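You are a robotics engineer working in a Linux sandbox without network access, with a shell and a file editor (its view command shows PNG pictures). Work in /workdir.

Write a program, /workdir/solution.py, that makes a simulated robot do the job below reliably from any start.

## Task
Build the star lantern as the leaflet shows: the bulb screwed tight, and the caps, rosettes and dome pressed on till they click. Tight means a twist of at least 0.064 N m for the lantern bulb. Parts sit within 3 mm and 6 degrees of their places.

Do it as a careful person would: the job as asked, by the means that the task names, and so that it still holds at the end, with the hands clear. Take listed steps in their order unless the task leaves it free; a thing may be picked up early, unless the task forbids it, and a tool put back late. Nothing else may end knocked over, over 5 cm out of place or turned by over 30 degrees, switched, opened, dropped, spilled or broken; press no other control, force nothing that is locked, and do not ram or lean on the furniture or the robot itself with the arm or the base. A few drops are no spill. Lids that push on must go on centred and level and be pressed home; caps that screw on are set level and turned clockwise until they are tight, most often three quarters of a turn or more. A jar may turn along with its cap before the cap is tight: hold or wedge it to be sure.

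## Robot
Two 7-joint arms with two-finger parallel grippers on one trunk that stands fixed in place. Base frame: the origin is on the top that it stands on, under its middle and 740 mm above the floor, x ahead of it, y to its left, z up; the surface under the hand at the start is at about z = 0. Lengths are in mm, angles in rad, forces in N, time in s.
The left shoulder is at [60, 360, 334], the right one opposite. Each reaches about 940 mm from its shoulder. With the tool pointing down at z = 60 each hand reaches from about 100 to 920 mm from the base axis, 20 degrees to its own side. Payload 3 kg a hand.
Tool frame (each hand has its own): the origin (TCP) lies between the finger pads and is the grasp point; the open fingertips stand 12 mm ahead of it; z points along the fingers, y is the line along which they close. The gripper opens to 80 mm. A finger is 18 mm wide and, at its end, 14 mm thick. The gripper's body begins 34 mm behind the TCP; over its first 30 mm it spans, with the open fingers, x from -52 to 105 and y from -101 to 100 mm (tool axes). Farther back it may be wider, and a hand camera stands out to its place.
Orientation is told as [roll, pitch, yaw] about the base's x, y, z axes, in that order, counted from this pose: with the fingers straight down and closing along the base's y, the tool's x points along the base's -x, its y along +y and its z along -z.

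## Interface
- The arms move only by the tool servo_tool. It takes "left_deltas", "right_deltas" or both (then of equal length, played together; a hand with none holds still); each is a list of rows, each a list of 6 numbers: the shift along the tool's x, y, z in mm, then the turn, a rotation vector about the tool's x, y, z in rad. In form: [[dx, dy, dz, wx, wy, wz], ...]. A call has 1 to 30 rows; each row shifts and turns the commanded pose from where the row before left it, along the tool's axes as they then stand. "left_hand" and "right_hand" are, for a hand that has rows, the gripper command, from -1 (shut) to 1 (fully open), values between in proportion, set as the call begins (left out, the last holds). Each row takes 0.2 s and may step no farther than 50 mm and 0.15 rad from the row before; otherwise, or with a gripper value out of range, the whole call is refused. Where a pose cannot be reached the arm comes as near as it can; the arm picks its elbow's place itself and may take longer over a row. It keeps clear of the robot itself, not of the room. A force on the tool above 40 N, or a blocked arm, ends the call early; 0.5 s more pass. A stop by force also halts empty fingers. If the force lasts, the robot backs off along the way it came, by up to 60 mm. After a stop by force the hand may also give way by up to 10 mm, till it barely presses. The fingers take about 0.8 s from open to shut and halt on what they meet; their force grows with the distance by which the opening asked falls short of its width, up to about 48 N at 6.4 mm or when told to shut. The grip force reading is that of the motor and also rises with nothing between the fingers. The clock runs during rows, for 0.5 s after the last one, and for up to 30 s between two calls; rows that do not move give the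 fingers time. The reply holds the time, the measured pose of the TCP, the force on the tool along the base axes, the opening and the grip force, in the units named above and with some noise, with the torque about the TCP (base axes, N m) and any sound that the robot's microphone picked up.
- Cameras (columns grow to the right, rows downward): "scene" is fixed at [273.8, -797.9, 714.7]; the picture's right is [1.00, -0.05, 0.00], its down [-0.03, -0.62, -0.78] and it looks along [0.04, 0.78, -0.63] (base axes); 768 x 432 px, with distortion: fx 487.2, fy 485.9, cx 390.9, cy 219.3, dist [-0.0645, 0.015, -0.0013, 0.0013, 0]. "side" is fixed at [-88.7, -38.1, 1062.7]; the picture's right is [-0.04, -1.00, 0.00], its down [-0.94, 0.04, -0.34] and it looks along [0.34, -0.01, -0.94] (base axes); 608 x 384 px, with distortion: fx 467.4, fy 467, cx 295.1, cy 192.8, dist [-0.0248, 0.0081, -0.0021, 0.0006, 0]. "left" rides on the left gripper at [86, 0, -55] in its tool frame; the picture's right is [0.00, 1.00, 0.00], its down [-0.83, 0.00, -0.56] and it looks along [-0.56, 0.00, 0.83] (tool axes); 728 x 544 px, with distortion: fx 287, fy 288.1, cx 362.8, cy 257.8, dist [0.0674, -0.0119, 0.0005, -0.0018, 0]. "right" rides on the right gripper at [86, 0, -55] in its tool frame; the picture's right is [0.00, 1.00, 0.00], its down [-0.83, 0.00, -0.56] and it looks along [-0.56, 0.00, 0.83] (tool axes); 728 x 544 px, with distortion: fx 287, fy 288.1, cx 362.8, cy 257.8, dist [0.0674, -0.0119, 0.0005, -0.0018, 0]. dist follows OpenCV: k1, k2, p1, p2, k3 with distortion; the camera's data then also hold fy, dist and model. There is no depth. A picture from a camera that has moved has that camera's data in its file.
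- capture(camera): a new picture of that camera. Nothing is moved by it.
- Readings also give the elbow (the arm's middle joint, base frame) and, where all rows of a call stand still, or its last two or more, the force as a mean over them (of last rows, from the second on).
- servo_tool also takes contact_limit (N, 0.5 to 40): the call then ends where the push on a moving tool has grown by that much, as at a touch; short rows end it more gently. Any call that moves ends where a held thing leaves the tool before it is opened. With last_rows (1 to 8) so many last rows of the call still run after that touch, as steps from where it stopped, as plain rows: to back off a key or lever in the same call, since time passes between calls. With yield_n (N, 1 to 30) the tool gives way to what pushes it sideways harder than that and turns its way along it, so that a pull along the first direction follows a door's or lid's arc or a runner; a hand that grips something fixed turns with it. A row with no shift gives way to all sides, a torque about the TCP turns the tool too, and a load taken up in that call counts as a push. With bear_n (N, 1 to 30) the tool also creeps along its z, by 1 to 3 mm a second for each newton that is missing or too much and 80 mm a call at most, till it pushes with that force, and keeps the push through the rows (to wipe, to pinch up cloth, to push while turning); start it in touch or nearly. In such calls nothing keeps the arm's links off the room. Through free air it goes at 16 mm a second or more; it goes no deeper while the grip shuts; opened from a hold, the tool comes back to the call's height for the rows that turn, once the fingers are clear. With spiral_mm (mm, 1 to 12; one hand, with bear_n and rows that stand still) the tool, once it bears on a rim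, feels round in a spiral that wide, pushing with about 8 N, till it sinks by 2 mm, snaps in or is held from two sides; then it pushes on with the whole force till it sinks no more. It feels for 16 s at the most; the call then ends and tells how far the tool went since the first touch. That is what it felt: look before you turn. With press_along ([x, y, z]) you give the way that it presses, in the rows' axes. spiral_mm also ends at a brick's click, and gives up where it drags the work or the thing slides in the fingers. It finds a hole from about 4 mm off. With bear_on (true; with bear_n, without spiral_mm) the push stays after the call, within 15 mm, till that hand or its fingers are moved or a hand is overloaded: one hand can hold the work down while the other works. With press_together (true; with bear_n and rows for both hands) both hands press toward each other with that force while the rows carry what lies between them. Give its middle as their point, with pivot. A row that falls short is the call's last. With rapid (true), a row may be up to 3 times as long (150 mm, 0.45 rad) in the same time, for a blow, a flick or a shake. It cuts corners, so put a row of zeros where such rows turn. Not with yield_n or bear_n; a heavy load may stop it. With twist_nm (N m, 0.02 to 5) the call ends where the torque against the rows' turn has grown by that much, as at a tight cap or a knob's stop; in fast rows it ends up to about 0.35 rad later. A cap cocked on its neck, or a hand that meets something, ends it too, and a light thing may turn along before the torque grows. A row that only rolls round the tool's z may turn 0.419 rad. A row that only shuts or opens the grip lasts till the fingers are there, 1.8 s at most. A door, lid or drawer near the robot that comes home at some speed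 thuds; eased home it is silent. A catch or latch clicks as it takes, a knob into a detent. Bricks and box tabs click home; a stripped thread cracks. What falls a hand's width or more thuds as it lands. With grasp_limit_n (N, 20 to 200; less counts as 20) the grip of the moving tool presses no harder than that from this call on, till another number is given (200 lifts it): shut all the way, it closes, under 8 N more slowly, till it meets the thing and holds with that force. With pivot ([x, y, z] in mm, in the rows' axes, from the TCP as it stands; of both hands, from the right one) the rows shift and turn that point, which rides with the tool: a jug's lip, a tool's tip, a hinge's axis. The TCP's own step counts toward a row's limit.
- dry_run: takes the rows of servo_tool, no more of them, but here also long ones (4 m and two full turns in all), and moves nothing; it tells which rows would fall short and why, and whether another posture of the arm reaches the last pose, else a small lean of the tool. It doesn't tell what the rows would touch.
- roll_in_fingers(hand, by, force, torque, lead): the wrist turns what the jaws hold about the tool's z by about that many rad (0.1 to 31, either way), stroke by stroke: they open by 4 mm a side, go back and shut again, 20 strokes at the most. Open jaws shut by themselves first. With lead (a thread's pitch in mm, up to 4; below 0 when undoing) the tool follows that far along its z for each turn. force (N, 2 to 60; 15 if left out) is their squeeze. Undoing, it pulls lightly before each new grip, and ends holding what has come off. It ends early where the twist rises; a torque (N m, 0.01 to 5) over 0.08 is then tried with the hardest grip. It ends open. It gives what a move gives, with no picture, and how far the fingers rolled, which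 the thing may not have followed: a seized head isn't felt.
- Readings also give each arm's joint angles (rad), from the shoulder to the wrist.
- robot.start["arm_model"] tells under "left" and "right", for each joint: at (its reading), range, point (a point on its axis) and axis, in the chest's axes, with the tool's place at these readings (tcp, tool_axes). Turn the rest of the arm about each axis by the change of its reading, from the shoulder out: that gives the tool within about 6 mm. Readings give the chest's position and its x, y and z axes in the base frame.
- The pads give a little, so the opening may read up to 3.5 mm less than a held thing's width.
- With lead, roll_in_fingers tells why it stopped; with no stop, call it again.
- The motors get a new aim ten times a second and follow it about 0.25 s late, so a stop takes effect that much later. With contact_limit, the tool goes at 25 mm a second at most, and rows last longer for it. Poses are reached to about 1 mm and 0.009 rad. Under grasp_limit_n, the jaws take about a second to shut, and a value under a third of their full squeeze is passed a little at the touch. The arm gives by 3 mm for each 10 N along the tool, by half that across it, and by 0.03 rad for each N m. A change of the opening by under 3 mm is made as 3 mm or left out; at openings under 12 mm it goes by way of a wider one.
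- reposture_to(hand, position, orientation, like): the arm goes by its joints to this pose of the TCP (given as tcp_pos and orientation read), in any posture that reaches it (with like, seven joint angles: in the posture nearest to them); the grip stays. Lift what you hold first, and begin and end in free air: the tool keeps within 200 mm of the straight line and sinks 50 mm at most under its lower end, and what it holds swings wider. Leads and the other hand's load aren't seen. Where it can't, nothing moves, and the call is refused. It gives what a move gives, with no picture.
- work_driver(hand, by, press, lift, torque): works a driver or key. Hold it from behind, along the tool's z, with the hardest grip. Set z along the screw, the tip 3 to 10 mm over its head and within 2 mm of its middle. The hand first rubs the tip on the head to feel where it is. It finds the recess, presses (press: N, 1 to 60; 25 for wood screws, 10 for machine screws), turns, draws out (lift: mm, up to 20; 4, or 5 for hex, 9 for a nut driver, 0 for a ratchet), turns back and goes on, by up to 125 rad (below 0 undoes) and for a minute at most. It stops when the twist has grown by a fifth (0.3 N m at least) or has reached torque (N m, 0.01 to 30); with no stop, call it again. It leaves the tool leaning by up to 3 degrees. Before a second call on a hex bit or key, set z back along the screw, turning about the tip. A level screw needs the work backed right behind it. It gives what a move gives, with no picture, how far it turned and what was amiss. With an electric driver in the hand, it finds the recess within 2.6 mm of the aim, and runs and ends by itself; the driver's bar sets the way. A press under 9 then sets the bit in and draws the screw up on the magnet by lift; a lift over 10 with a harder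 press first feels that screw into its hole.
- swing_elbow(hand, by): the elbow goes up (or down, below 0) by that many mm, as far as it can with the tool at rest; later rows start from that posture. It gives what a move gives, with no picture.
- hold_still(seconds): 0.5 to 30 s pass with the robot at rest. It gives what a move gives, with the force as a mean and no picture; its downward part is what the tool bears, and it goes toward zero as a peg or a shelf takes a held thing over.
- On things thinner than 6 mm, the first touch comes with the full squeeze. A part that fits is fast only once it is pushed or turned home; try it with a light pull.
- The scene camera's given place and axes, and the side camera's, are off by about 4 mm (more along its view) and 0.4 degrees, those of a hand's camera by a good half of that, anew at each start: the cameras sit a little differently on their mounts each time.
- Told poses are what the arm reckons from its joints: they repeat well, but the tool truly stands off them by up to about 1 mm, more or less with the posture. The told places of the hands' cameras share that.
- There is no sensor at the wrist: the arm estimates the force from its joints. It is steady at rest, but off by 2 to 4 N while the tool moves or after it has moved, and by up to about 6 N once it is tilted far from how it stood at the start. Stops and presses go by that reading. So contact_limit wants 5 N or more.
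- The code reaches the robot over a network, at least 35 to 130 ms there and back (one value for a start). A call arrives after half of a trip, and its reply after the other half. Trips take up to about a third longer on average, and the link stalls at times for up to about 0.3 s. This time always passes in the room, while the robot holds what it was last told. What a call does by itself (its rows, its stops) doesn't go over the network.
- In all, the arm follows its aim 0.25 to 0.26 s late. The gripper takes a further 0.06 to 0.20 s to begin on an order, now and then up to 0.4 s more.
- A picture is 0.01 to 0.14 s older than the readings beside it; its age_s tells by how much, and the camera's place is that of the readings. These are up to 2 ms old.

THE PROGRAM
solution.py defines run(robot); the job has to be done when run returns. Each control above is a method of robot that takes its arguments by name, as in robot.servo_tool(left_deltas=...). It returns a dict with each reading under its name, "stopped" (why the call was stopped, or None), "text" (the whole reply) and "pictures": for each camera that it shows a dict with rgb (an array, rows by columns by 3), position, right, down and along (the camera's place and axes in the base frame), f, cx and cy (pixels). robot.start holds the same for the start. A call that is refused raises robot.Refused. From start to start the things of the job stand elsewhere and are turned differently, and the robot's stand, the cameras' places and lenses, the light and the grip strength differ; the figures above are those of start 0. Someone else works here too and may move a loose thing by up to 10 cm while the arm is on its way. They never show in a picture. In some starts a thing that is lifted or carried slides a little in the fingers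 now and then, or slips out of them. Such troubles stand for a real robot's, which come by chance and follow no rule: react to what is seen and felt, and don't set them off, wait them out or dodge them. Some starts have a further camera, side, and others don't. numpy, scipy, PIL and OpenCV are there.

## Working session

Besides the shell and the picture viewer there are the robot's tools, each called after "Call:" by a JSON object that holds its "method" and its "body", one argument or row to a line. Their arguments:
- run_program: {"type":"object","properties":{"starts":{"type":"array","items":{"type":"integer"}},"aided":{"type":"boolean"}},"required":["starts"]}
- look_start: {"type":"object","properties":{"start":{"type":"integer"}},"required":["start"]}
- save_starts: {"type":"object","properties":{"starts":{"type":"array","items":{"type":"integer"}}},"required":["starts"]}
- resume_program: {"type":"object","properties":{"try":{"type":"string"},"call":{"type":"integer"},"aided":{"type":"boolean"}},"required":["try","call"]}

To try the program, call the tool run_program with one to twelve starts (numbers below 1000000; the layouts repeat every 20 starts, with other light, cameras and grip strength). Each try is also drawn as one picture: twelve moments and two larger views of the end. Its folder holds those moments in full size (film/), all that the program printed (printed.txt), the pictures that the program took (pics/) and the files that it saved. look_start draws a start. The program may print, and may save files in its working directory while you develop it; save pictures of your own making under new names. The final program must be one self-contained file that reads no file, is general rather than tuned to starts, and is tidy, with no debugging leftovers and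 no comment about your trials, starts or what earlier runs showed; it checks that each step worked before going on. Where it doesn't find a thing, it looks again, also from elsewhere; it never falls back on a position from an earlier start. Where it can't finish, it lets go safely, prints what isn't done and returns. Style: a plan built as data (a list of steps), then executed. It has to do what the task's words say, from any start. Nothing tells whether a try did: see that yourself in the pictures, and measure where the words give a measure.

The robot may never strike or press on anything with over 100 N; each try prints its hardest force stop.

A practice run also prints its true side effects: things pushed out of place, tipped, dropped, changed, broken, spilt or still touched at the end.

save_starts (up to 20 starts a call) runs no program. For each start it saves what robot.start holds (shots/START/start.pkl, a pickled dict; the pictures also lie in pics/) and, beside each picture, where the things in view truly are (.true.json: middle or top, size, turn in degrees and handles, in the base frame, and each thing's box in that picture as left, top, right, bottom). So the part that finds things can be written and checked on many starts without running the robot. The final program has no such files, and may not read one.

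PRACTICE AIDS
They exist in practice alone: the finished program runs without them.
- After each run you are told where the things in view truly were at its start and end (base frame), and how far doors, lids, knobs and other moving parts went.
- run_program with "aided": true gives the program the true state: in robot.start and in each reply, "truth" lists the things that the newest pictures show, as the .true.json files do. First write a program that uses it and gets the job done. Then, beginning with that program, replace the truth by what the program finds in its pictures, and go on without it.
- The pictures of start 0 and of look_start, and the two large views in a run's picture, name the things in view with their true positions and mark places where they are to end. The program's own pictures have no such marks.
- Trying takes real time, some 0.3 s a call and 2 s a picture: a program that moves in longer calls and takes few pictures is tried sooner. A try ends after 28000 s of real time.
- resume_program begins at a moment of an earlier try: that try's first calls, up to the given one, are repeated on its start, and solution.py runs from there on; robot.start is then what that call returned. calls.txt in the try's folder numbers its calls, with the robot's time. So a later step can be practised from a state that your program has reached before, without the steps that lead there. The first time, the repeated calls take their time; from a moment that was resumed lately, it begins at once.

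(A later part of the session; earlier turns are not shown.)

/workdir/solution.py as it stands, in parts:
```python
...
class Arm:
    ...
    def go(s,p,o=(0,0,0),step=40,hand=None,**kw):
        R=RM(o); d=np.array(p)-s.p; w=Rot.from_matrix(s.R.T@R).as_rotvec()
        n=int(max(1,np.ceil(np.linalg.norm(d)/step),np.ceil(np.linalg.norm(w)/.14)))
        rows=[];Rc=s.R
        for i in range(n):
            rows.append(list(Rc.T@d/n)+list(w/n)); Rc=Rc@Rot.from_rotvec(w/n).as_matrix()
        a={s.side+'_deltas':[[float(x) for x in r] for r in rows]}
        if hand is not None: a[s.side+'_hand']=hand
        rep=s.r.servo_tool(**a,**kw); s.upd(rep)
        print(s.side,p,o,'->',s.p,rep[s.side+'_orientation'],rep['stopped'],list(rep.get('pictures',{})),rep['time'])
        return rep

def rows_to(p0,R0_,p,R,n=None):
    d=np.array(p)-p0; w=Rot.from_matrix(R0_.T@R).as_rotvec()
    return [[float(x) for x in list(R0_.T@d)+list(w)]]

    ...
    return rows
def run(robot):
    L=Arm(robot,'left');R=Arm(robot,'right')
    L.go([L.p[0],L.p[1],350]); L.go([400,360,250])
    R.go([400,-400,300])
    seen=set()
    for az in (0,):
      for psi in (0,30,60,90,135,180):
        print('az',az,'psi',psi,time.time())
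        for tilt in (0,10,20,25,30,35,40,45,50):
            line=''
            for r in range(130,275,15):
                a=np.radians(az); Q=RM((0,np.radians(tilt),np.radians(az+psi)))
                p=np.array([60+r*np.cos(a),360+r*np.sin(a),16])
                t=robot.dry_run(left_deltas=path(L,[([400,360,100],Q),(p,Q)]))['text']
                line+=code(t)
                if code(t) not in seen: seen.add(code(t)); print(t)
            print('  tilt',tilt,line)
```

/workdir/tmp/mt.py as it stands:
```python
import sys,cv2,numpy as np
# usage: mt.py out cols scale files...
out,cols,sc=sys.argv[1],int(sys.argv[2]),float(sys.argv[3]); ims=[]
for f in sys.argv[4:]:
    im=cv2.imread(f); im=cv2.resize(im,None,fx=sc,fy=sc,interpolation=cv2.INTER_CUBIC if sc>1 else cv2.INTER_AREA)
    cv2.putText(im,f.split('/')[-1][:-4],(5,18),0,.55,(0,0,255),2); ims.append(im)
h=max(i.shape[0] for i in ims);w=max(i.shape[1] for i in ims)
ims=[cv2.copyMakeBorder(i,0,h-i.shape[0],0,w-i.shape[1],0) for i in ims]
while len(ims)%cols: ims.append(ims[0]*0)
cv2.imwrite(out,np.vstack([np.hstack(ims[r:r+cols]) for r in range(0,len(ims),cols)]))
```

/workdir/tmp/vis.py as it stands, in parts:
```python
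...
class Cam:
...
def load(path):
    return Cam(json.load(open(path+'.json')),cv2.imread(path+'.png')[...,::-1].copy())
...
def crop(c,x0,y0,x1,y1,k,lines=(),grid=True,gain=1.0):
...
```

```bash
cd /workdir; cat $(ls -d runs/* | tail -1)/printed.txt | cut -c1-250
```

```text
left [np.float64(590.1), np.float64(119.2), 350] (0, 0, 0) -> [589.9 119.2 350.4] [0.0, -0.002, 0.0] None [] 1.0
left [400, 360, 250] (0, 0, 0) -> [399.8 360.2 250.4] [-0.002, -0.002, 0.0] None [] 3.6
right [400, -400, 300] (0, 0, 0) -> [ 399.6 -400.2  300.2] [-0.002, -0.002, 0.0] None [] 4.8
az 0 psi 0 1798443110.7380114
left hand would fall short: row 2 (row 2: joint 4 at its end (1 is at the shoulder); short by 112.0 mm and 0.0 rad; no clear posture reaches the last pose from here)
left hand would fall short: row 2 (row 2: the arm would meet the robot's body; short by 73.0 mm and 0.0 rad; no clear posture reaches the last pose from here)
every row is in reach
  tilt 0 jbbbbb....
  tilt 10 jjbbb.....
  tilt 20 bbbb......
  tilt 25 bbj.......
  tilt 30 jbb.......
  tilt 35 bb........
  tilt 40 b.........
  tilt 45 b.........
  tilt 50 ..........
az 0 psi 30 1798443123.3239386
  tilt 0 jbbbb.....
  tilt 10 jjjb......
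  tilt 20 jbb.......
  tilt 25 bbb.......
  tilt 30 bb........
  tilt 35 bb........
  tilt 40 b.........
  tilt 45 b.........
  tilt 50 ..........
az 0 psi 60 1798443135.358363
  tilt 0 jbbb......
  tilt 10 jjjb......
  tilt 20 jjj.......
  tilt 25 jjb.......
  tilt 30 bbb.......
  tilt 35 bb........
  tilt 40 bb........
  tilt 45 bb........
  tilt 50 b.........
az 0 psi 90 1798443148.9908488
  tilt 0 jbbbb.....
  tilt 10 jjbbb.....
  tilt 20 jjjbb.....
  tilt 25 jjjbb.....
  tilt 30 jjjbb.....
  tilt 35 jbbbb.....
  tilt 40 bbbbb.....
  tilt 45 bbbbb.....
  tilt 50 bbbbb.....
az 0 psi 135 1798443168.0818963
  tilt 0 jbbb......
  tilt 10 bbbbb.....
  tilt 20 bbbbbb....
  tilt 25 jjbbbb....
  tilt 30 jjjjbbb...
  tilt 35 jjjjjbb...
  tilt 40 jjbbjbb...
  tilt 45 bbbbbbb...
  tilt 50 bbbbbbbb..
az 0 psi 180 1798443190.6479926
left hand would fall short: row 2 (row 2: the arm would meet the robot's body; short by 143.0 mm and 0.0 rad; another posture of the arm reaches the last pose)
left hand would fall short: row 2 (row 2: joint 4, 7 at its end (1 is at the shoulder); short by 97.0 mm and 0.035 rad; another posture of the arm reaches the last pose)
  tilt 0 bbBBJJJ...
  tilt 10 bbbBB.....
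  tilt 20 bbbbbB....
  tilt 25 bbbbbbb...
  tilt 30 bbbbbbbj..
  tilt 35 bbbbbbbjbj
  tilt 40 bbbbbbbbjj
  tilt 45 bbbbbbjjjb
  tilt 50 jjjjjjjjjj
```

```bash
cd /workdir
python3 - <<'E'
s=open('solution.py').read()
s=s[:s.index('def rows_to')]
s=s.replace("rep=s.r.servo_tool(","a[s.side+'_deltas']+=[[0.]*6]*2\n        rep=s.r.servo_tool(").replace("print(s.side,p,o,'->',s.p,rep[s.side+'_orientation'],rep['stopped'],list(rep.get('pictures',{})),rep['time'])","print(s.side,np.round(p),np.round(o,2),'err',(s.p-p).round(1),Rot.from_matrix(s.R@R.T).as_rotvec().round(3),rep['stopped'],rep['time'],rep[s.side+'_ft_force'])")
s+='''
def run(robot):
    T=robot.start['truth']
    f=T[0]; a=np.radians(f['yaw']+90); c=np.array(f['centre'][:2])-8.5*np.array([np.cos(a),np.sin(a)])
    L=Arm(robot,'left');R=Arm(robot,'right')
    log=[]
    def cap(a,tag):
        r=robot.capture(camera=a.side); log.append(dict(tag=tag,side=a.side,pic=r['pictures'][a.side],rep={k:v for k,v in a.rep.items() if k not in('truth','text')}))
    L.go([L.p[0],L.p[1],350]); R.go([R.p[0],R.p[1],350]); R.go([420,-400,330])
    for A,sg in ((L,1),(R,-1)):
        A.go([420,sg*280,300],(0,.6,0)); cap(A,'survey')
        A.go([c[0]+60,c[1],250],(0,.3,0)); cap(A,'frame')
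        for y in (0,-sg*1.1,-sg*2.2,-sg*3.0):
            A.go([c[0]-40*np.cos(y)*-1,c[1]+40*np.sin(y),120],(0,0,y)); cap(A,'frame')
        A.go([c[0],c[1],70],(0,0,-sg*1.5)); cap(A,'frame')
        A.go([c[0],c[1],70],(0,0,0)); cap(A,'frame')
        A.go([c[0],c[1],70],(0,0,0));A.go([c[0],c[1],70],(0,0,0));A.go([c[0],c[1],70],(0,0,0))
        A.go([c[0]+30,c[1],160])
        if sg>0:
            p=T[1]['centre']; q=T[5]['centre']; d=(np.array(T[1]['centre'])+T[4]['centre'])/2
            A.go([p[0]+10,p[1],120]); cap(A,'tray')
            A.go([p[0]+10,p[1]+20,100],(0,0,.8)); cap(A,'tray')
            p=T[3]['centre']
            A.go([p[0],p[1]+14,100],(0,0,0))
            A.go([p[0],p[1]+14,45],(0,0,0)); cap(A,'tray')
            A.go([p[0],p[1]+14,45],(0,0,1.2)); cap(A,'tray')
            A.go([p[0],p[1]+14,100],(0,0,0))
            A.go([q[0]+20,q[1],90],(0,.6,0)); cap(A,'tray')
            A.go([q[0]+60,q[1],110],(0,.6,0));
        else:
            p=T[12]['centre']; q=T[8]['centre']
            A.go([p[0],p[1],120]); cap(A,'tray')
            A.go([p[0],p[1]-70,100],(0,0,-.8)); cap(A,'tray')
            A.go([p[0],p[1]-70,70],(0,0,0)); cap(A,'tray')
            A.go([p[0],p[1]-70,70],(0,0,.9)); cap(A,'tray')
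            A.go([p[0],p[1],100],(0,0,0))
            A.go([q[0]+30,q[1],70],(0,.6,.4)); cap(A,'tray')
            A.go([q[0]+10,q[1],45],(0,.4,.4)); cap(A,'tray')
            A.go([q[0]+90,q[1],100],(0,.6,.4));
        A.go([420,sg*400,250],hand=-1); cap(A,'shut')
        A.go([420,sg*400,330],hand=1)
    pickle.dump(dict(log=log,start={k:v for k,v in robot.start.items()}),open('log.pkl','wb'))
'''
open('solution.py','w').write(s)
E
```

```text
(no output)
```

Call:
{"method": "run_program", "body": {
  "starts": [1,3,4],
  "aided": true
}}

```text
start 1: the program ran to its end; ended at 98 s after 76 calls; force stops 0; side effects: none; picture: runs/005_start1/film.png
truly, at the start (base frame, mm): lantern frame middle [331.0, -36.0, 22.0], turned -89.0 degrees; red star point middle [403.0, 227.0, 14.0], turned -91.0 degrees; yellow star point middle [253.0, 369.0, 14.0], turned -109.0 degrees; blue star point middle [422.0, 330.0, 14.0], turned -96.0 degrees; orange star point middle [242.0, 260.0, 14.0], turned -87.0 degrees; purple star point middle [337.0, 352.0, 14.0], turned -106.0 degrees; brass cap middle [277.0, -254.0, 13.0], turned -85.0 degrees; brass cap middle [230.0, -294.0, 13.0], turned -85.0 degrees; brass cap middle [281.0, -329.0, 13.0], turned -85.0 degrees; brass cap middle [238.0, -373.0, 13.0], turned -85.0 degrees; brass cap middle [291.0, -404.0, 13.0], turned -85.0 degrees; green rosette middle [411.0, -245.0, 14.0], turned -85.0 degrees; green rosette middle [420.0, -314.0, 14.0], turned -68.0 degrees; green rosette middle [342.0, -253.0, 14.0], turned -51.0 degrees; green rosette middle [346.0, -323.0, 14.0], turned -34.0 degrees; green rosette middle [355.0, -393.0, 14.0], turned -17.0 degrees
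truly, at the end (base frame, mm): lantern frame middle [331.0, -36.0, 22.0], turned -89.0 degrees; red star point middle [403.0, 227.0, 14.0], turned -91.0 degrees; yellow star point middle [253.0, 369.0, 14.0], turned -109.0 degrees; blue star point middle [422.0, 330.0, 14.0], turned -96.0 degrees; orange star point middle [242.0, 260.0, 14.0], turned -87.0 degrees; purple star point middle [337.0, 352.0, 14.0], turned -106.0 degrees; brass cap middle [277.0, -254.0, 13.0], turned -85.0 degrees; brass cap middle [230.0, -294.0, 13.0], turned -85.0 degrees; brass cap middle [281.0, -329.0, 13.0], turned -85.0 degrees; brass cap middle [238.0, -373.0, 13.0], turned -85.0 degrees; brass cap middle [291.0, -404.0, 13.0], turned -85.0 degrees; green rosette middle [411.0, -245.0, 14.0], turned -85.0 degrees; green rosette middle [420.0, -314.0, 14.0], turned -68.0 degrees; green rosette middle [342.0, -253.0, 14.0], turned -51.0 degrees; green rosette middle [346.0, -323.0, 14.0], turned -34.0 degrees; green rosette middle [355.0, -393.0, 14.0], turned -17.0 degrees
[420 400 250] [0 0 0] err [0.1 0.  0. ] [-0.002 -0.002  0.004] None 50.0 [0.7, -0.8, -0.7]
left [420 400 330] [0 0 0] err [-0.3 -0.5 -0.3] [ 0.002  0.005 -0.007] None 51.6 [0.8, -0.2, -0.4]
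right [ 420 -280  300] [0.  0.6 0. ] err [ 0.5  0.1 -0.2] [ 0.002  0.004 -0.003] None 53.6 [-1.3, -0.7, 2.3]
right [383. -36. 250.] [0.  0.3 0. ] err [ 0.9  0.1 -0.1] [ 0.    -0.     0.002] None 56.1 [-0.9, -0.4, 1.6]
right [363. -36. 120.] [0 0 0] err [ 0.1 -0.1 -0.7] [-0.005 -0.004 -0.006] None 57.9 [-0.9, 1.3, 0.6]
right [341.  -1. 120.] [0.  0.  1.1] err [ 0.4 -0.6 -0.3] [0.002 0.004 0.003] None 60.6 [-0.9, 0.1, 0.7]
right [299.  -4. 120.] [0.  0.  2.2] err [-0.2  0.2  0.3] [ 0.002 -0.003  0.001] None 63.2 [-0.2, 0.1, 1.4]
right [283. -31. 120.] [0. 0. 3.] err [0.5 0.4 0.3] [ 0.003 -0.002 -0.002] None 65.5 [0.0, 1.4, 1.3]
right [323. -36.  70.] [0.  0.  1.5] err [-0.5 -0.7 -0.5] [0.002 0.002 0.005] None 68.7 [0.2, 1.4, 0.8]
right [323. -36.  70.] [0 0 0] err [-0.3  0.  -0.7] [-0.003  0.    -0.002] None 72.0 [0.2, 0.8, 0.5]
right [323. -36.  70.] [0 0 0] err [0.7 0.7 0.2] [-0.003  0.    -0.002] None 73.2 [0.4, 0.7, 0.5]
right [323. -36.  70.] [0 0 0] err [-0.1 -0.1  0.1] [-0.003  0.    -0.002] None 74.3 [1.0, 0.6, 0.5]
right [323. -36.  70.] [0 0 0] err [-0.1 -0.1  0. ] [-0.003  0.    -0.002] None 75.5 [0.9, 0.6, 0.5]
right [353. -36. 160.] [0 0 0] err [-0.2 -0.4 -0.3] [0.008 0.    0.007] None 77.1 [-0.2, 0.7, 0.1]
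right [ 420. -314.  120.] [0 0 0] err [-1.4 -0.6  0.4] [0.    0.001 0.   ] None 79.6 [-0.1, -0.1, 0.0]
right [ 420. -384.  100.] [ 0.   0.  -0.8] err [ 0.  -0.1  0.1] [-0.001  0.001 -0.006] None 81.9 [0.4, 0.8, 0.2]
right [ 420. -384.   70.] [0 0 0] err [ 0.4 -0.1  0.2] [-0.002  0.003  0.004] None 84.2 [0.3, 0.3, 1.3]
right [ 420. -384.   70.] [0.  0.  0.9] err [ 0.3 -0.3  0.1] [ 0.001 -0.007 -0.003] None 86.6 [-0.5, 2.0, -0.1]
right [ 420. -314.  100.] [0 0 0] err [-0.4  0.3  0.9] [-0.003  0.004  0.   ] None 89.1 [0.2, 1.0, -0.1]
right [ 311. -329.   70.] [0.  0.6 0.4] err [-0.5 -0.4 -0.3] [ 0.006 -0.003  0.   ] None 91.2 [-1.1, 0.1, 2.1]
right [ 291. -329.   45.] [0.  0.4 0.4] err [ 0.1  0.3 -0.4] [-0.001  0.003 -0.   ] None 92.7 [-0.1, -0.6, 1.8]
right [ 371. -329.  100.] [0.  0.6 0.4] err [-0.1  0.2 -0.1] [ 0.    -0.001  0.001] None 94.3 [-1.2, -0.8, 3.0]
right [ 420 -400  250] [0 0 0] err [0.  0.6 0.7] [-0.005 -0.002 -0.   ] None 96.5 [0.7, 1.5, -0.2]
right [ 420 -400  330] [0 0 0] err [ 0.2 -0.1  0. ] [-0.    -0.002 -0.002] None 97.9 [0.1, 0.7, 0.3]

start 3: the program ran to its end; ended at 98 s after 76 calls; force stops 0; side effects: none; picture: runs/005_start3/film.png
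truly, at the start (base frame, mm): lantern frame middle [311.0, -2.0, 22.0], turned -95.0 degrees; red star point middle [382.0, 236.0, 14.0], turned -89.0 degrees; yellow star point middle [226.0, 371.0, 14.0], turned -107.0 degrees; blue star point middle [397.0, 340.0, 14.0], turned -94.0 degrees; orange star point middle [220.0, 261.0, 14.0], turned -85.0 degrees; purple star point middle [311.0, 358.0, 14.0], turned -104.0 degrees; brass cap middle [241.0, -252.0, 13.0], turned -74.0 degrees; brass cap middle [202.0, -299.0, 13.0], turned -74.0 degrees; brass cap middle [258.0, -325.0, 13.0], turned -74.0 degrees; brass cap middle [223.0, -376.0, 13.0], turned -74.0 degrees; brass cap middle [281.0, -397.0, 13.0], turned -74.0 degrees; green rosette middle [371.0, -219.0, 14.0], turned -74.0 degrees; green rosette middle [392.0, -286.0, 14.0], turned -57.0 degrees; green rosette middle [305.0, -240.0, 14.0], turned -40.0 degrees; green rosette middle [321.0, -308.0, 14.0], turned -23.0 degrees; green rosette middle [342.0, -375.0, 14.0], turned -6.0 degrees
truly, at the end (base frame, mm): lantern frame middle [311.0, -2.0, 22.0], turned -95.0 degrees; red star point middle [382.0, 236.0, 14.0], turned -89.0 degrees; yellow star point middle [226.0, 371.0, 14.0], turned -107.0 degrees; blue star point middle [372.0, 370.0, 14.0], turned -97.0 degrees; orange star point middle [220.0, 261.0, 14.0], turned -85.0 degrees; purple star point middle [311.0, 358.0, 14.0], turned -104.0 degrees; brass cap middle [241.0, -252.0, 13.0], turned -74.0 degrees; brass cap middle [202.0, -299.0, 13.0], turned -74.0 degrees; brass cap middle [258.0, -325.0, 13.0], turned -74.0 degrees; brass cap middle [223.0, -376.0, 13.0], turned -74.0 degrees; brass cap middle [281.0, -397.0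, 13.0], turned -74.0 degrees; green rosette middle [371.0, -219.0, 14.0], turned -74.0 degrees; green rosette middle [392.0, -286.0, 14.0], turned -57.0 degrees; green rosette middle [305.0, -240.0, 14.0], turned -40.0 degrees; green rosette middle [321.0, -308.0, 14.0], turned -23.0 degrees; green rosette middle [342.0, -375.0, 14.0], turned -6.0 degrees
 [0 0 0] err [ 0.4 -0.6  0.4] [ 0.007  0.004 -0.007] None 49.9 [0.3, -0.6, -1.7]
left [420 400 330] [0 0 0] err [-0.4  0.3 -0.1] [ 0.    -0.003  0.003] None 51.3 [0.5, -0.7, -1.9]
right [ 420 -280  300] [0.  0.6 0. ] err [-0.1  0.5 -0.2] [-0.002  0.    -0.001] None 53.3 [1.2, -1.2, 1.0]
right [363.  -1. 250.] [0.  0.3 0. ] err [-0.5  0.3  0.4] [ 0.     0.005 -0.004] None 55.9 [-0.5, -0.2, -0.7]
right [343.  -1. 120.] [0 0 0] err [0.2 0.2 0.4] [ 0.003 -0.004  0.   ] None 57.7 [2.3, -0.9, 1.0]
right [321.  34. 120.] [0.  0.  1.1] err [-0.1 -0.5 -0.9] [-0.004  0.004  0.005] None 60.4 [1.4, -0.2, 0.6]
right [279.  31. 120.] [0.  0.  2.2] err [0.6 0.2 0.1] [ 0.002 -0.002 -0.003] None 63.0 [1.2, 0.5, 0.4]
right [263.   4. 120.] [0. 0. 3.] err [-0.7  0.2  0. ] [-0.003 -0.002  0.006] None 65.2 [0.4, 0.3, 1.8]
right [303.  -1.  70.] [0.  0.  1.5] err [-0.1 -0.1  0.3] [ 0.001  0.009 -0.001] None 68.5 [0.9, -0.3, 0.5]
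right [303.  -1.  70.] [0 0 0] err [-0.1 -0.1  0.3] [ 0.002 -0.005  0.   ] None 71.7 [2.6, 1.6, 0.5]
right [303.  -1.  70.] [0 0 0] err [-0.  -0.1  0.3] [-0.     0.004  0.002] None 72.9 [2.4, 0.8, 0.1]
right [303.  -1.  70.] [0 0 0] err [ 0.1 -0.2  0.2] [-0.    -0.003 -0.005] None 74.1 [3.7, 0.4, 0.0]
right [303.  -1.  70.] [0 0 0] err [ 0.1 -0.2 -1.1] [ 0.    -0.004  0.003] None 75.3 [2.6, -0.7, 0.1]
right [333.  -1. 160.] [0 0 0] err [-0.3  0.9  0.5] [ 0.002  0.003 -0.003] None 76.8 [1.2, 0.0, 1.1]
right [ 392. -286.  120.] [0 0 0] err [0.3 0.2 0.3] [-0.002  0.003 -0.001] None 79.4 [2.2, -1.5, 0.9]
right [ 392. -356.  100.] [ 0.   0.  -0.8] err [ 0.6 -0.9  0.5] [-0.001 -0.004  0.001] None 81.6 [2.3, 0.1, 0.5]
right [ 392. -356.   70.] [0 0 0] err [ 0.2  0.7 -0.1] [ 0.004 -0.    -0.002] None 83.8 [0.8, 0.4, -1.0]
right [ 392. -356.   70.] [0.  0.  0.9] err [ 0.3 -0.3 -0.4] [-0.     0.003  0.002] None 86.3 [1.5, -0.5, 0.2]
right [ 392. -286.  100.] [0 0 0] err [-0.9 -0.1 -0.7] [-0.005 -0.     0.004] None 88.7 [2.3, -0.1, -1.6]
right [ 288. -325.   70.] [0.  0.6 0.4] err [-0.2  0.4  0. ] [-0.002 -0.006 -0.003] None 90.9 [0.4, -0.3, 0.5]
right [ 268. -325.   45.] [0.  0.4 0.4] err [ 0.3 -0.1 -0.5] [ 0.006  0.008 -0.004] None 92.3 [-0.7, -0.6, -0.3]
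right [ 348. -325.  100.] [0.  0.6 0.4] err [-0.5  0.4  0.8] [ 0.002 -0.005  0.005] None 94.0 [1.3, -0.3, 1.2]
right [ 420 -400  250] [0 0 0] err [0.  0.3 0.2] [-0.005 -0.004 -0.   ] None 96.1 [0.4, -0.4, 0.3]
right [ 420 -400  330] [0 0 0] err [-0.3  0.3 -0.1] [ 0.002  0.005 -0.002] None 97.5 [0.8, -0.3, 0.5]

start 4: the program ran to its end; ended at 98 s after 76 calls; force stops 0; side effects: none; picture: runs/005_start4/film.png
truly, at the start (base frame, mm): lantern frame middle [293.0, -8.0, 22.0], turned -175.0 degrees; red star point middle [404.0, 254.0, 14.0], turned -84.0 degrees; yellow star point middle [238.0, 376.0, 14.0], turned -102.0 degrees; blue star point middle [411.0, 359.0, 14.0], turned -89.0 degrees; orange star point middle [241.0, 266.0, 14.0], turned -80.0 degrees; purple star point middle [324.0, 370.0, 14.0], turned -99.0 degrees; brass cap middle [285.0, -235.0, 13.0], turned -90.0 degrees; brass cap middle [235.0, -270.0, 13.0], turned -90.0 degrees; brass cap middle [282.0, -310.0, 13.0], turned -90.0 degrees; brass cap middle [235.0, -350.0, 13.0], turned -90.0 degrees; brass cap middle [285.0, -385.0, 13.0], turned -90.0 degrees; green rosette middle [420.0, -238.0, 14.0], turned -90.0 degrees; green rosette middle [422.0, -308.0, 14.0], turned -73.0 degrees; green rosette middle [350.0, -240.0, 14.0], turned -56.0 degrees; green rosette middle [348.0, -310.0, 14.0], turned -39.0 degrees; green rosette middle [350.0, -380.0, 14.0], turned -22.0 degrees
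truly, at the end (base frame, mm): lantern frame middle [293.0, -8.0, 22.0], turned -175.0 degrees; red star point middle [404.0, 254.0, 14.0], turned -84.0 degrees; yellow star point middle [238.0, 376.0, 14.0], turned -102.0 degrees; blue star point middle [411.0, 359.0, 14.0], turned -89.0 degrees; orange star point middle [241.0, 266.0, 14.0], turned -80.0 degrees; purple star point middle [324.0, 370.0, 14.0], turned -99.0 degrees; brass cap middle [285.0, -235.0, 13.0], turned -90.0 degrees; brass cap middle [235.0, -270.0, 13.0], turned -90.0 degrees; brass cap middle [282.0, -310.0, 13.0], turned -90.0 degrees; brass cap middle [235.0, -350.0, 13.0], turned -90.0 degrees; brass cap middle [285.0, -385.0, 13.0], turned -90.0 degrees; green rosette middle [420.0, -238.0, 14.0], turned -90.0 degrees; green rosette middle [422.0, -308.0, 14.0], turned -73.0 degrees; green rosette middle [350.0, -240.0, 14.0], turned -56.0 degrees; green rosette middle [348.0, -310.0, 14.0], turned -39.0 degrees; green rosette middle [350.0, -380.0, 14.0], turned -22.0 degrees
0] err [0.5 0.3 0.5] [-0.002  0.002 -0.003] None 49.9 [1.2, -0.5, -2.1]
left [420 400 330] [0 0 0] err [ 0.1  0.4 -0.2] [0.002 0.002 0.004] None 51.3 [2.1, 0.4, 0.1]
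right [ 420 -280  300] [0.  0.6 0. ] err [-0.1 -0.2  0.7] [0.002 0.001 0.001] None 53.3 [2.1, 0.0, -0.7]
right [352.   0. 250.] [0.  0.3 0. ] err [-0.4 -0.4 -0.4] [-0.001  0.002 -0.002] None 56.0 [-0.3, -1.3, 0.3]
right [332.   0. 120.] [0 0 0] err [ 0.9 -0.4 -0.3] [ 0.002 -0.005  0.002] None 57.9 [0.1, 0.3, 1.2]
right [310.  36. 120.] [0.  0.  1.1] err [ 0.2  0.4 -0.3] [-0.007 -0.002 -0.002] None 60.6 [-1.1, -0.3, -0.5]
right [269.  33. 120.] [0.  0.  2.2] err [-0.5  0.4 -0.5] [-0.001  0.004 -0.001] None 63.2 [0.2, 0.7, -1.1]
right [253.   6. 120.] [0. 0. 3.] err [ 0.7 -0.1  0. ] [ 0.005 -0.001  0.002] None 65.5 [-2.3, 1.0, -0.9]
right [292.   0.  70.] [0.  0.  1.5] err [-0.3 -0.3  1.2] [ 0.002 -0.002  0.001] None 68.8 [-1.5, -1.7, 0.5]
right [292.   0.  70.] [0 0 0] err [ 0.  -0.3 -0.4] [-0.001  0.005  0.   ] None 72.0 [-1.7, 1.4, 0.0]
right [292.   0.  70.] [0 0 0] err [ 0.  -0.3 -0.4] [-0.004 -0.004 -0.   ] None 73.3 [-0.5, 0.6, -0.6]
right [292.   0.  70.] [0 0 0] err [-0.4  0.5 -0.1] [ 0.007  0.004 -0.   ] None 74.5 [-1.1, -0.6, -0.9]
right [292.   0.  70.] [0 0 0] err [ 0.2 -0.1  0.1] [-0.004 -0.003 -0.   ] None 75.7 [-1.0, -1.1, -1.6]
right [322.   0. 160.] [0 0 0] err [-0.5 -0.1  0.6] [-0.004 -0.003 -0.   ] None 77.2 [-0.4, -1.1, -0.2]
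right [ 422. -308.  120.] [0 0 0] err [-0.3 -0.6 -2.3] [ 0.007  0.002 -0.003] None 80.0 [0.5, 0.3, 0.2]
right [ 422. -378.  100.] [ 0.   0.  -0.8] err [-0.3  0.4  0.3] [-0.006  0.004  0.004] None 82.2 [-2.5, -0.1, 0.7]
right [ 422. -378.   70.] [0 0 0] err [0.3 0.1 0.2] [ 0.004 -0.003 -0.002] None 84.5 [0.5, 1.8, 0.7]
right [ 422. -378.   70.] [0.  0.  0.9] err [ 0.1  0.1 -0.1] [ 0.001  0.002 -0.003] None 87.0 [-1.3, -1.3, 0.0]
right [ 422. -308.  100.] [0 0 0] err [ 0.2  0.4 -0.2] [ 0.003  0.002 -0.   ] None 89.4 [1.5, -1.1, -0.6]
right [ 312. -310.   70.] [0.  0.6 0.4] err [ 0.2 -1.3  0.4] [-0.01  -0.005  0.001] None 91.6 [-0.2, -1.0, 0.4]
right [ 292. -310.   45.] [0.  0.4 0.4] err [-0.5  0.5 -1. ] [0.006 0.003 0.   ] None 93.0 [0.1, 0.2, 0.0]
right [ 372. -310.  100.] [0.  0.6 0.4] err [0.7 0.2 0.5] [-0.003  0.003  0.001] None 94.7 [-1.3, -0.3, -0.7]
right [ 420 -400  250] [0 0 0] err [-1.1 -0.1  0.1] [0.002 0.    0.004] None 96.9 [0.1, 0.1, 0.3]
right [ 420 -400  330] [0 0 0] err [ 0.5 -0.5  0.2] [-0.    -0.007 -0.004] None 98.3 [-1.3, -0.3, -0.6]
```

```bash
cd /workdir; ls runs; head -32 $(ls -d runs/* | tail -1)/printed.txt | cut -c1-250
```

```text
002_start0
003_start0
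004_start0
005_start1
005_start3
005_start4
left [485. -24. 350.] [0 0 0] err [-0.4  0.2 -0.4] [0.    0.    0.002] None 1.2 [1.7, 0.5, 0.8]
right [ 493. -460.  350.] [0 0 0] err [-0.1  0.2 -0.1] [0. 0. 0.] None 2.4 [0.5, -0.7, -1.4]
right [ 420 -400  330] [0 0 0] err [ 0.2  0.3 -0.5] [0. 0. 0.] None 4.0 [0.0, -0.2, -0.5]
left [420 280 300] [0.  0.6 0. ] err [ 0.5 -0.3  1.2] [-0.    -0.001 -0.002] None 6.6 [1.2, -3.4, 2.6]
left [352.   0. 250.] [0.  0.3 0. ] err [-0.4 -0.1 -0.4] [ 0.002  0.001 -0.001] None 9.3 [0.5, 0.6, -0.7]
left [332.   0. 120.] [0 0 0] err [ 0.7  0.3 -0.2] [-0.007  0.004  0.   ] None 11.1 [1.7, -0.5, 1.3]
left [310. -35. 120.] [ 0.   0.  -1.1] err [-0.4 -0.3 -0.2] [ 0.005 -0.002  0.001] None 13.8 [0.1, 0.2, -0.8]
left [269. -32. 120.] [ 0.   0.  -2.2] err [-0.2 -0.2 -0.4] [ 0.002  0.001 -0.001] None 16.4 [0.9, 0.2, 1.3]
left [253.  -5. 120.] [ 0.  0. -3.] err [0.4 0.2 0. ] [-0.003 -0.002 -0.002] None 18.7 [1.0, 1.1, -0.5]
left [292.   0.  70.] [ 0.   0.  -1.5] err [-0.1 -0.2 -0.5] [-0.005 -0.002 -0.005] None 22.0 [0.8, 0.3, 1.4]
left [292.   0.  70.] [0 0 0] err [-0.2  0.  -0.5] [0.002 0.    0.002] None 25.2 [2.9, -0.7, 0.7]
left [292.   0.  70.] [0 0 0] err [-0.1  0.2  0.8] [0.002 0.    0.   ] None 26.5 [2.7, 0.0, -0.1]
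left [292.   0.  70.] [0 0 0] err [ 0.8 -0.4 -0.4] [0.002 0.    0.   ] None 27.7 [0.5, -0.2, 0.0]
left [292.   0.  70.] [0 0 0] err [-0.3 -0.2 -0.2] [0.002 0.    0.   ] None 28.9 [0.5, -1.2, 0.3]
left [322.   0. 160.] [0 0 0] err [0.5 1.1 0.5] [-0.007  0.004  0.002] None 30.5 [0.2, 1.7, 1.3]
left [414. 254. 120.] [0 0 0] err [-0.9  0.5  1.1] [0. 0. 0.] None 32.8 [1.3, -0.3, 2.2]
left [414. 274. 100.] [0.  0.  0.8] err [ 0.4 -0.3 -0.2] [ 0.007  0.    -0.004] None 35.1 [0.0, 1.1, 1.7]
left [411. 373. 100.] [0 0 0] err [-0.6  0.4 -0.3] [-0.004  0.002  0.003] None 37.4 [0.2, 0.9, 1.6]
left [411. 373.  45.] [0 0 0] err [ 0.3 -0.4 -0.1] [0.    0.    0.004] None 38.7 [-0.3, -0.8, 0.1]
left [411. 373.  45.] [0.  0.  1.2] err [-0.2  0.3 -0.5] [ 0.    -0.005 -0.003] None 41.6 [3.5, -0.6, 0.0]
left [411. 373. 100.] [0 0 0] err [ 0.2 -0.1  0.4] [0. 0. 0.] None 44.5 [0.0, 1.0, 0.9]
left [344. 370.  90.] [0.  0.6 0. ] err [ 0.2 -0.8  0.6] [-0.    -0.003 -0.004] None 46.4 [1.6, -1.7, 0.4]
left [384. 370. 110.] [0.  0.6 0. ] err [-0.3  0.5 -1.1] [0.002 0.002 0.004] None 47.9 [-0.4, -1.5, 1.1]
left [420 400 250] [0 0 0] err [0.5 0.3 0.5] [-0.002  0.002 -0.003] None 49.9 [1.2, -0.5, -2.1]
left [420 400 330] [0 0 0] err [ 0.1  0.4 -0.2] [0.002 0.002 0.004] None 51.3 [2.1, 0.4, 0.1]
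right [ 420 -280  300] [0.  0.6 0. ] err [-0.1 -0.2  0.7] [0.002 0.001 0.001] None 53.3 [2.1, 0.0, -0.7]
right [352.   0. 250.] [0.  0.3 0. ] err [-0.4 -0.4 -0.4] [-0.001  0.002 -0.002] None 56.0 [-0.3, -1.3, 0.3]
right [332.   0. 120.] [0 0 0] err [ 0.9 -0.4 -0.3] [ 0.002 -0.005  0.002] None 57.9 [0.1, 0.3, 1.2]
right [310.  36. 120.] [0.  0.  1.1] err [ 0.2  0.4 -0.3] [-0.007 -0.002 -0.002] None 60.6 [-1.1, -0.3, -0.5]
right [269.  33. 120.] [0.  0.  2.2] err [-0.5  0.4 -0.5] [-0.001  0.004 -0.001] None 63.2 [0.2, 0.7, -1.1]
right [253.   6. 120.] [0. 0. 3.] err [ 0.7 -0.1  0. ] [ 0.005 -0.001  0.002] None 65.5 [-2.3, 1.0, -0.9]
right [292.   0.  70.] [0.  0.  1.5] err [-0.3 -0.3  1.2] [ 0.002 -0.002  0.001] None 68.8 [-1.5, -1.7, 0.5]
```

```bash
cd /workdir
cd tmp; python3 - <<'E'
from vis import *
D=pickle.load(open('../runs/005_start4/log.pkl','rb'))['log']
print([(i,l['side'][0],l['tag']) for i,l in enumerate(D)])
ims=[cv2.resize(D[i]['pic']['rgb'][...,::-1],None,fx=.62,fy=.62,interpolation=cv2.INTER_AREA) for i in (0,14,8,9,10,11,12,13,22,23,24,25,26,27,28,6)]
cv2.imwrite('a.png',np.vstack([np.hstack(ims[r:r+4]) for r in range(0,16,4)]))
E
```

```text
[(0, 'l', 'survey'), (1, 'l', 'frame'), (2, 'l', 'frame'), (3, 'l', 'frame'), (4, 'l', 'frame'), (5, 'l', 'frame'), (6, 'l', 'frame'), (7, 'l', 'frame'), (8, 'l', 'tray'), (9, 'l', 'tray'), (10, 'l', 'tray'), (11, 'l', 'tray'), (12, 'l', 'tray'), (13, 'l', 'shut'), (14, 'r', 'survey'), (15, 'r', 'frame'), (16, 'r', 'frame'), (17, 'r', 'frame'), (18, 'r', 'frame'), (19, 'r', 'frame'), (20, 'r', 'frame'), (21, 'r', 'frame'), (22, 'r', 'tray'), (23, 'r', 'tray'), (24, 'r', 'tray'), (25, 'r', 'tray'), (26, 'r', 'tray'), (27, 'r', 'tray'), (28, 'r', 'shut')]
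```

View /workdir/tmp/a.png

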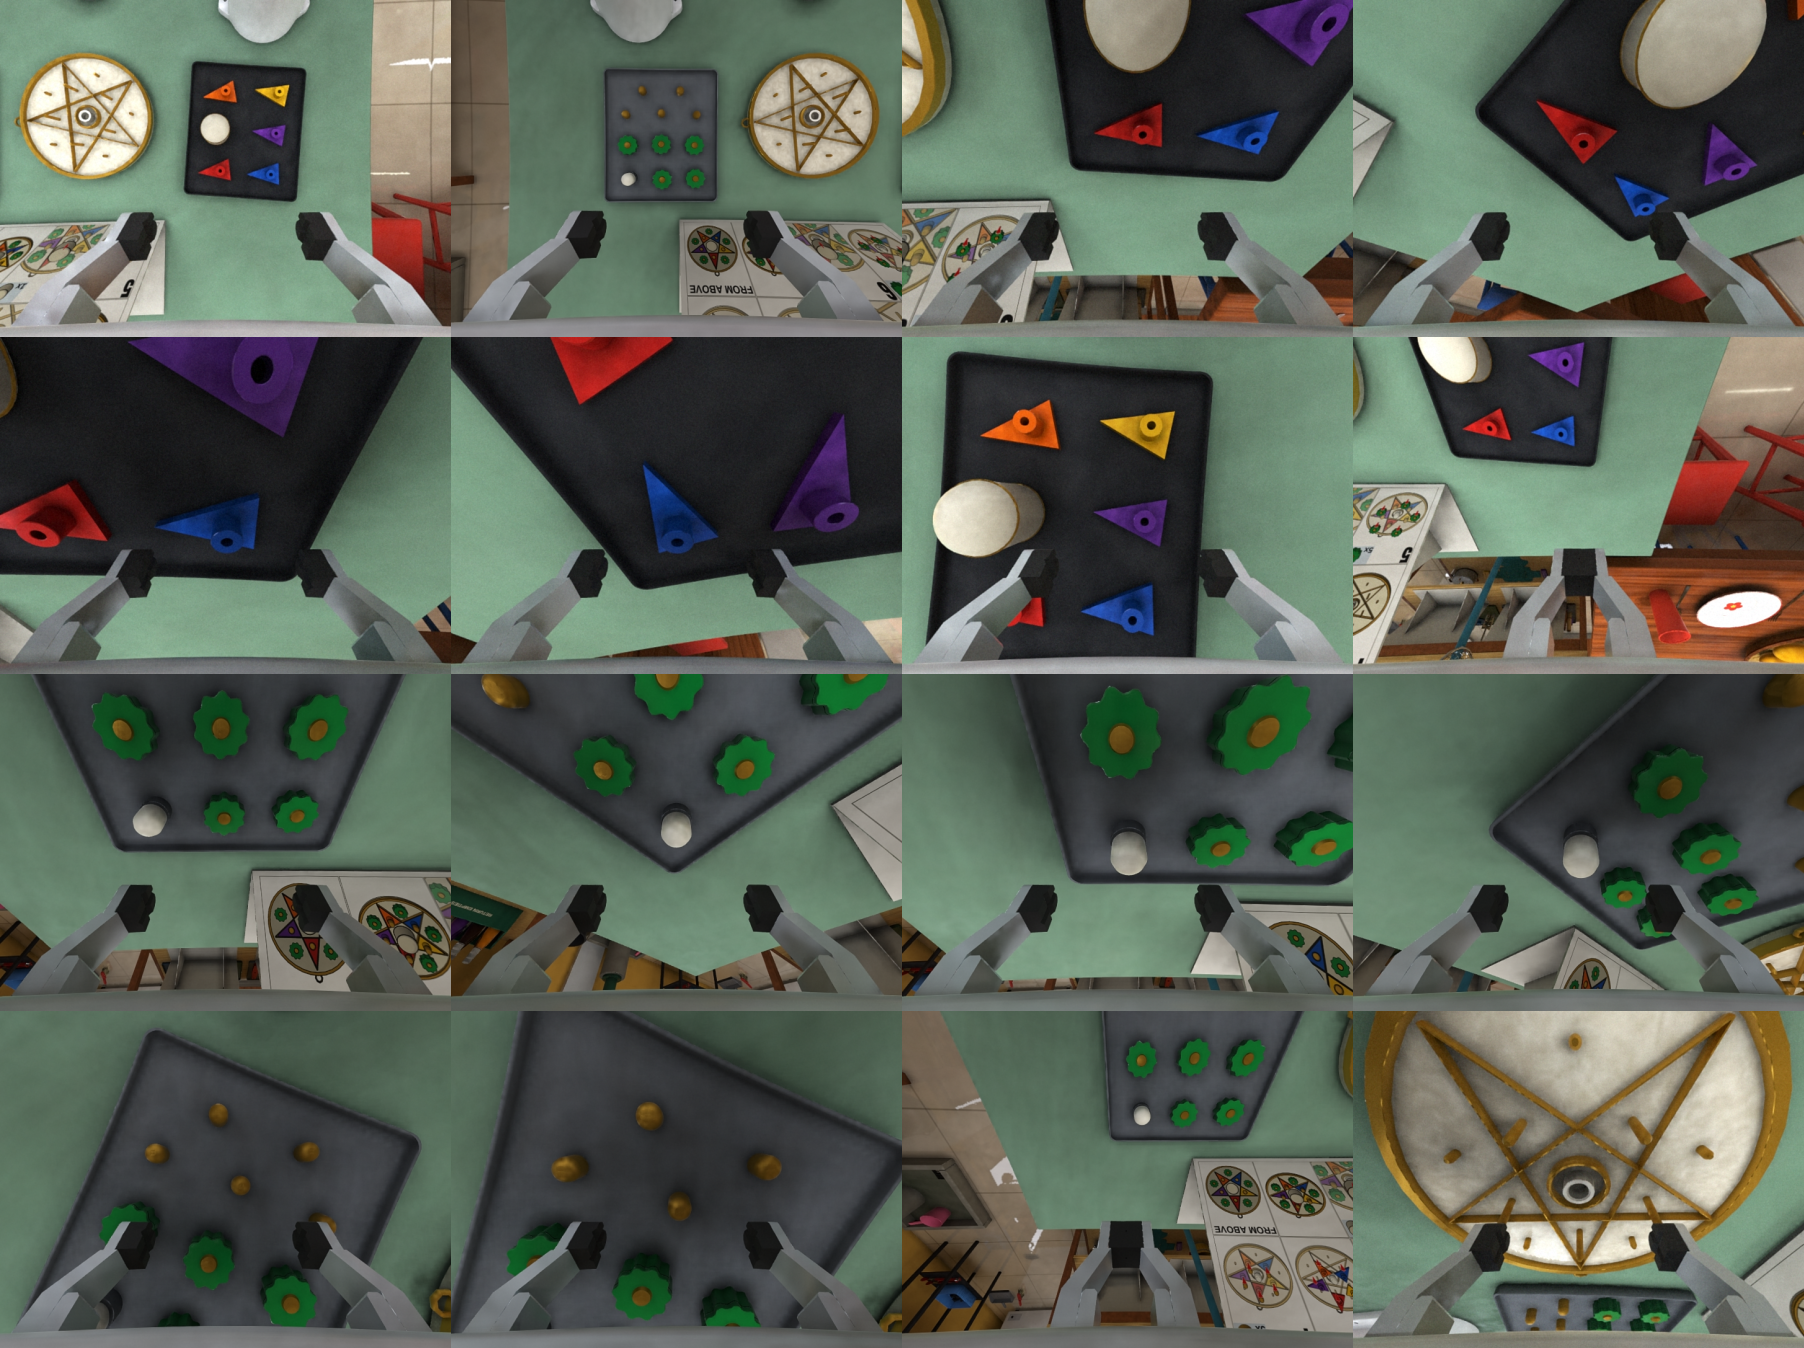

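```bash
cd /workdir/tmp; python3 - <<'E'
from vis import *
D=pickle.load(open('../runs/005_start4/log.pkl','rb'))['log']
def C(i,x,y,h=60,g=1.5): 
    return cv2.resize(crop(Cam(D[i]['pic']),x-h,y-h,x+h,y+h,450/(2*h),gain=g),(450,450))
def F(path,x,y,h=30,g=1.2): return cv2.resize(crop(load(path),x-h,y-h,x+h,y+h,450/(2*h),gain=g),(450,450))
P='../runs/002_start0/pics/'
ims=[C(24,365,285),C(24,510,275),C(27,190,250,35),C(11,365,290,80),
F(P+'035_right',230,420,60,1.5),F(P+'035_right',365,300,60,1.5),F(P+'035_right',95,135,65,1.5),C(12,140,290,100,1.),
F('../shots/7/pics/000_side',290,322,25),F('../shots/7/pics/000_side',225,300,35),F('../shots/4/pics/000_side',280,280,35),F('../shots/7/pics/000_side',340,232,40)]
cv2.imwrite('a.png',np.vstack([np.hstack(ims[r:r+4]) for r in range(0,12,4)]))
E
```

```text
(no output)
```

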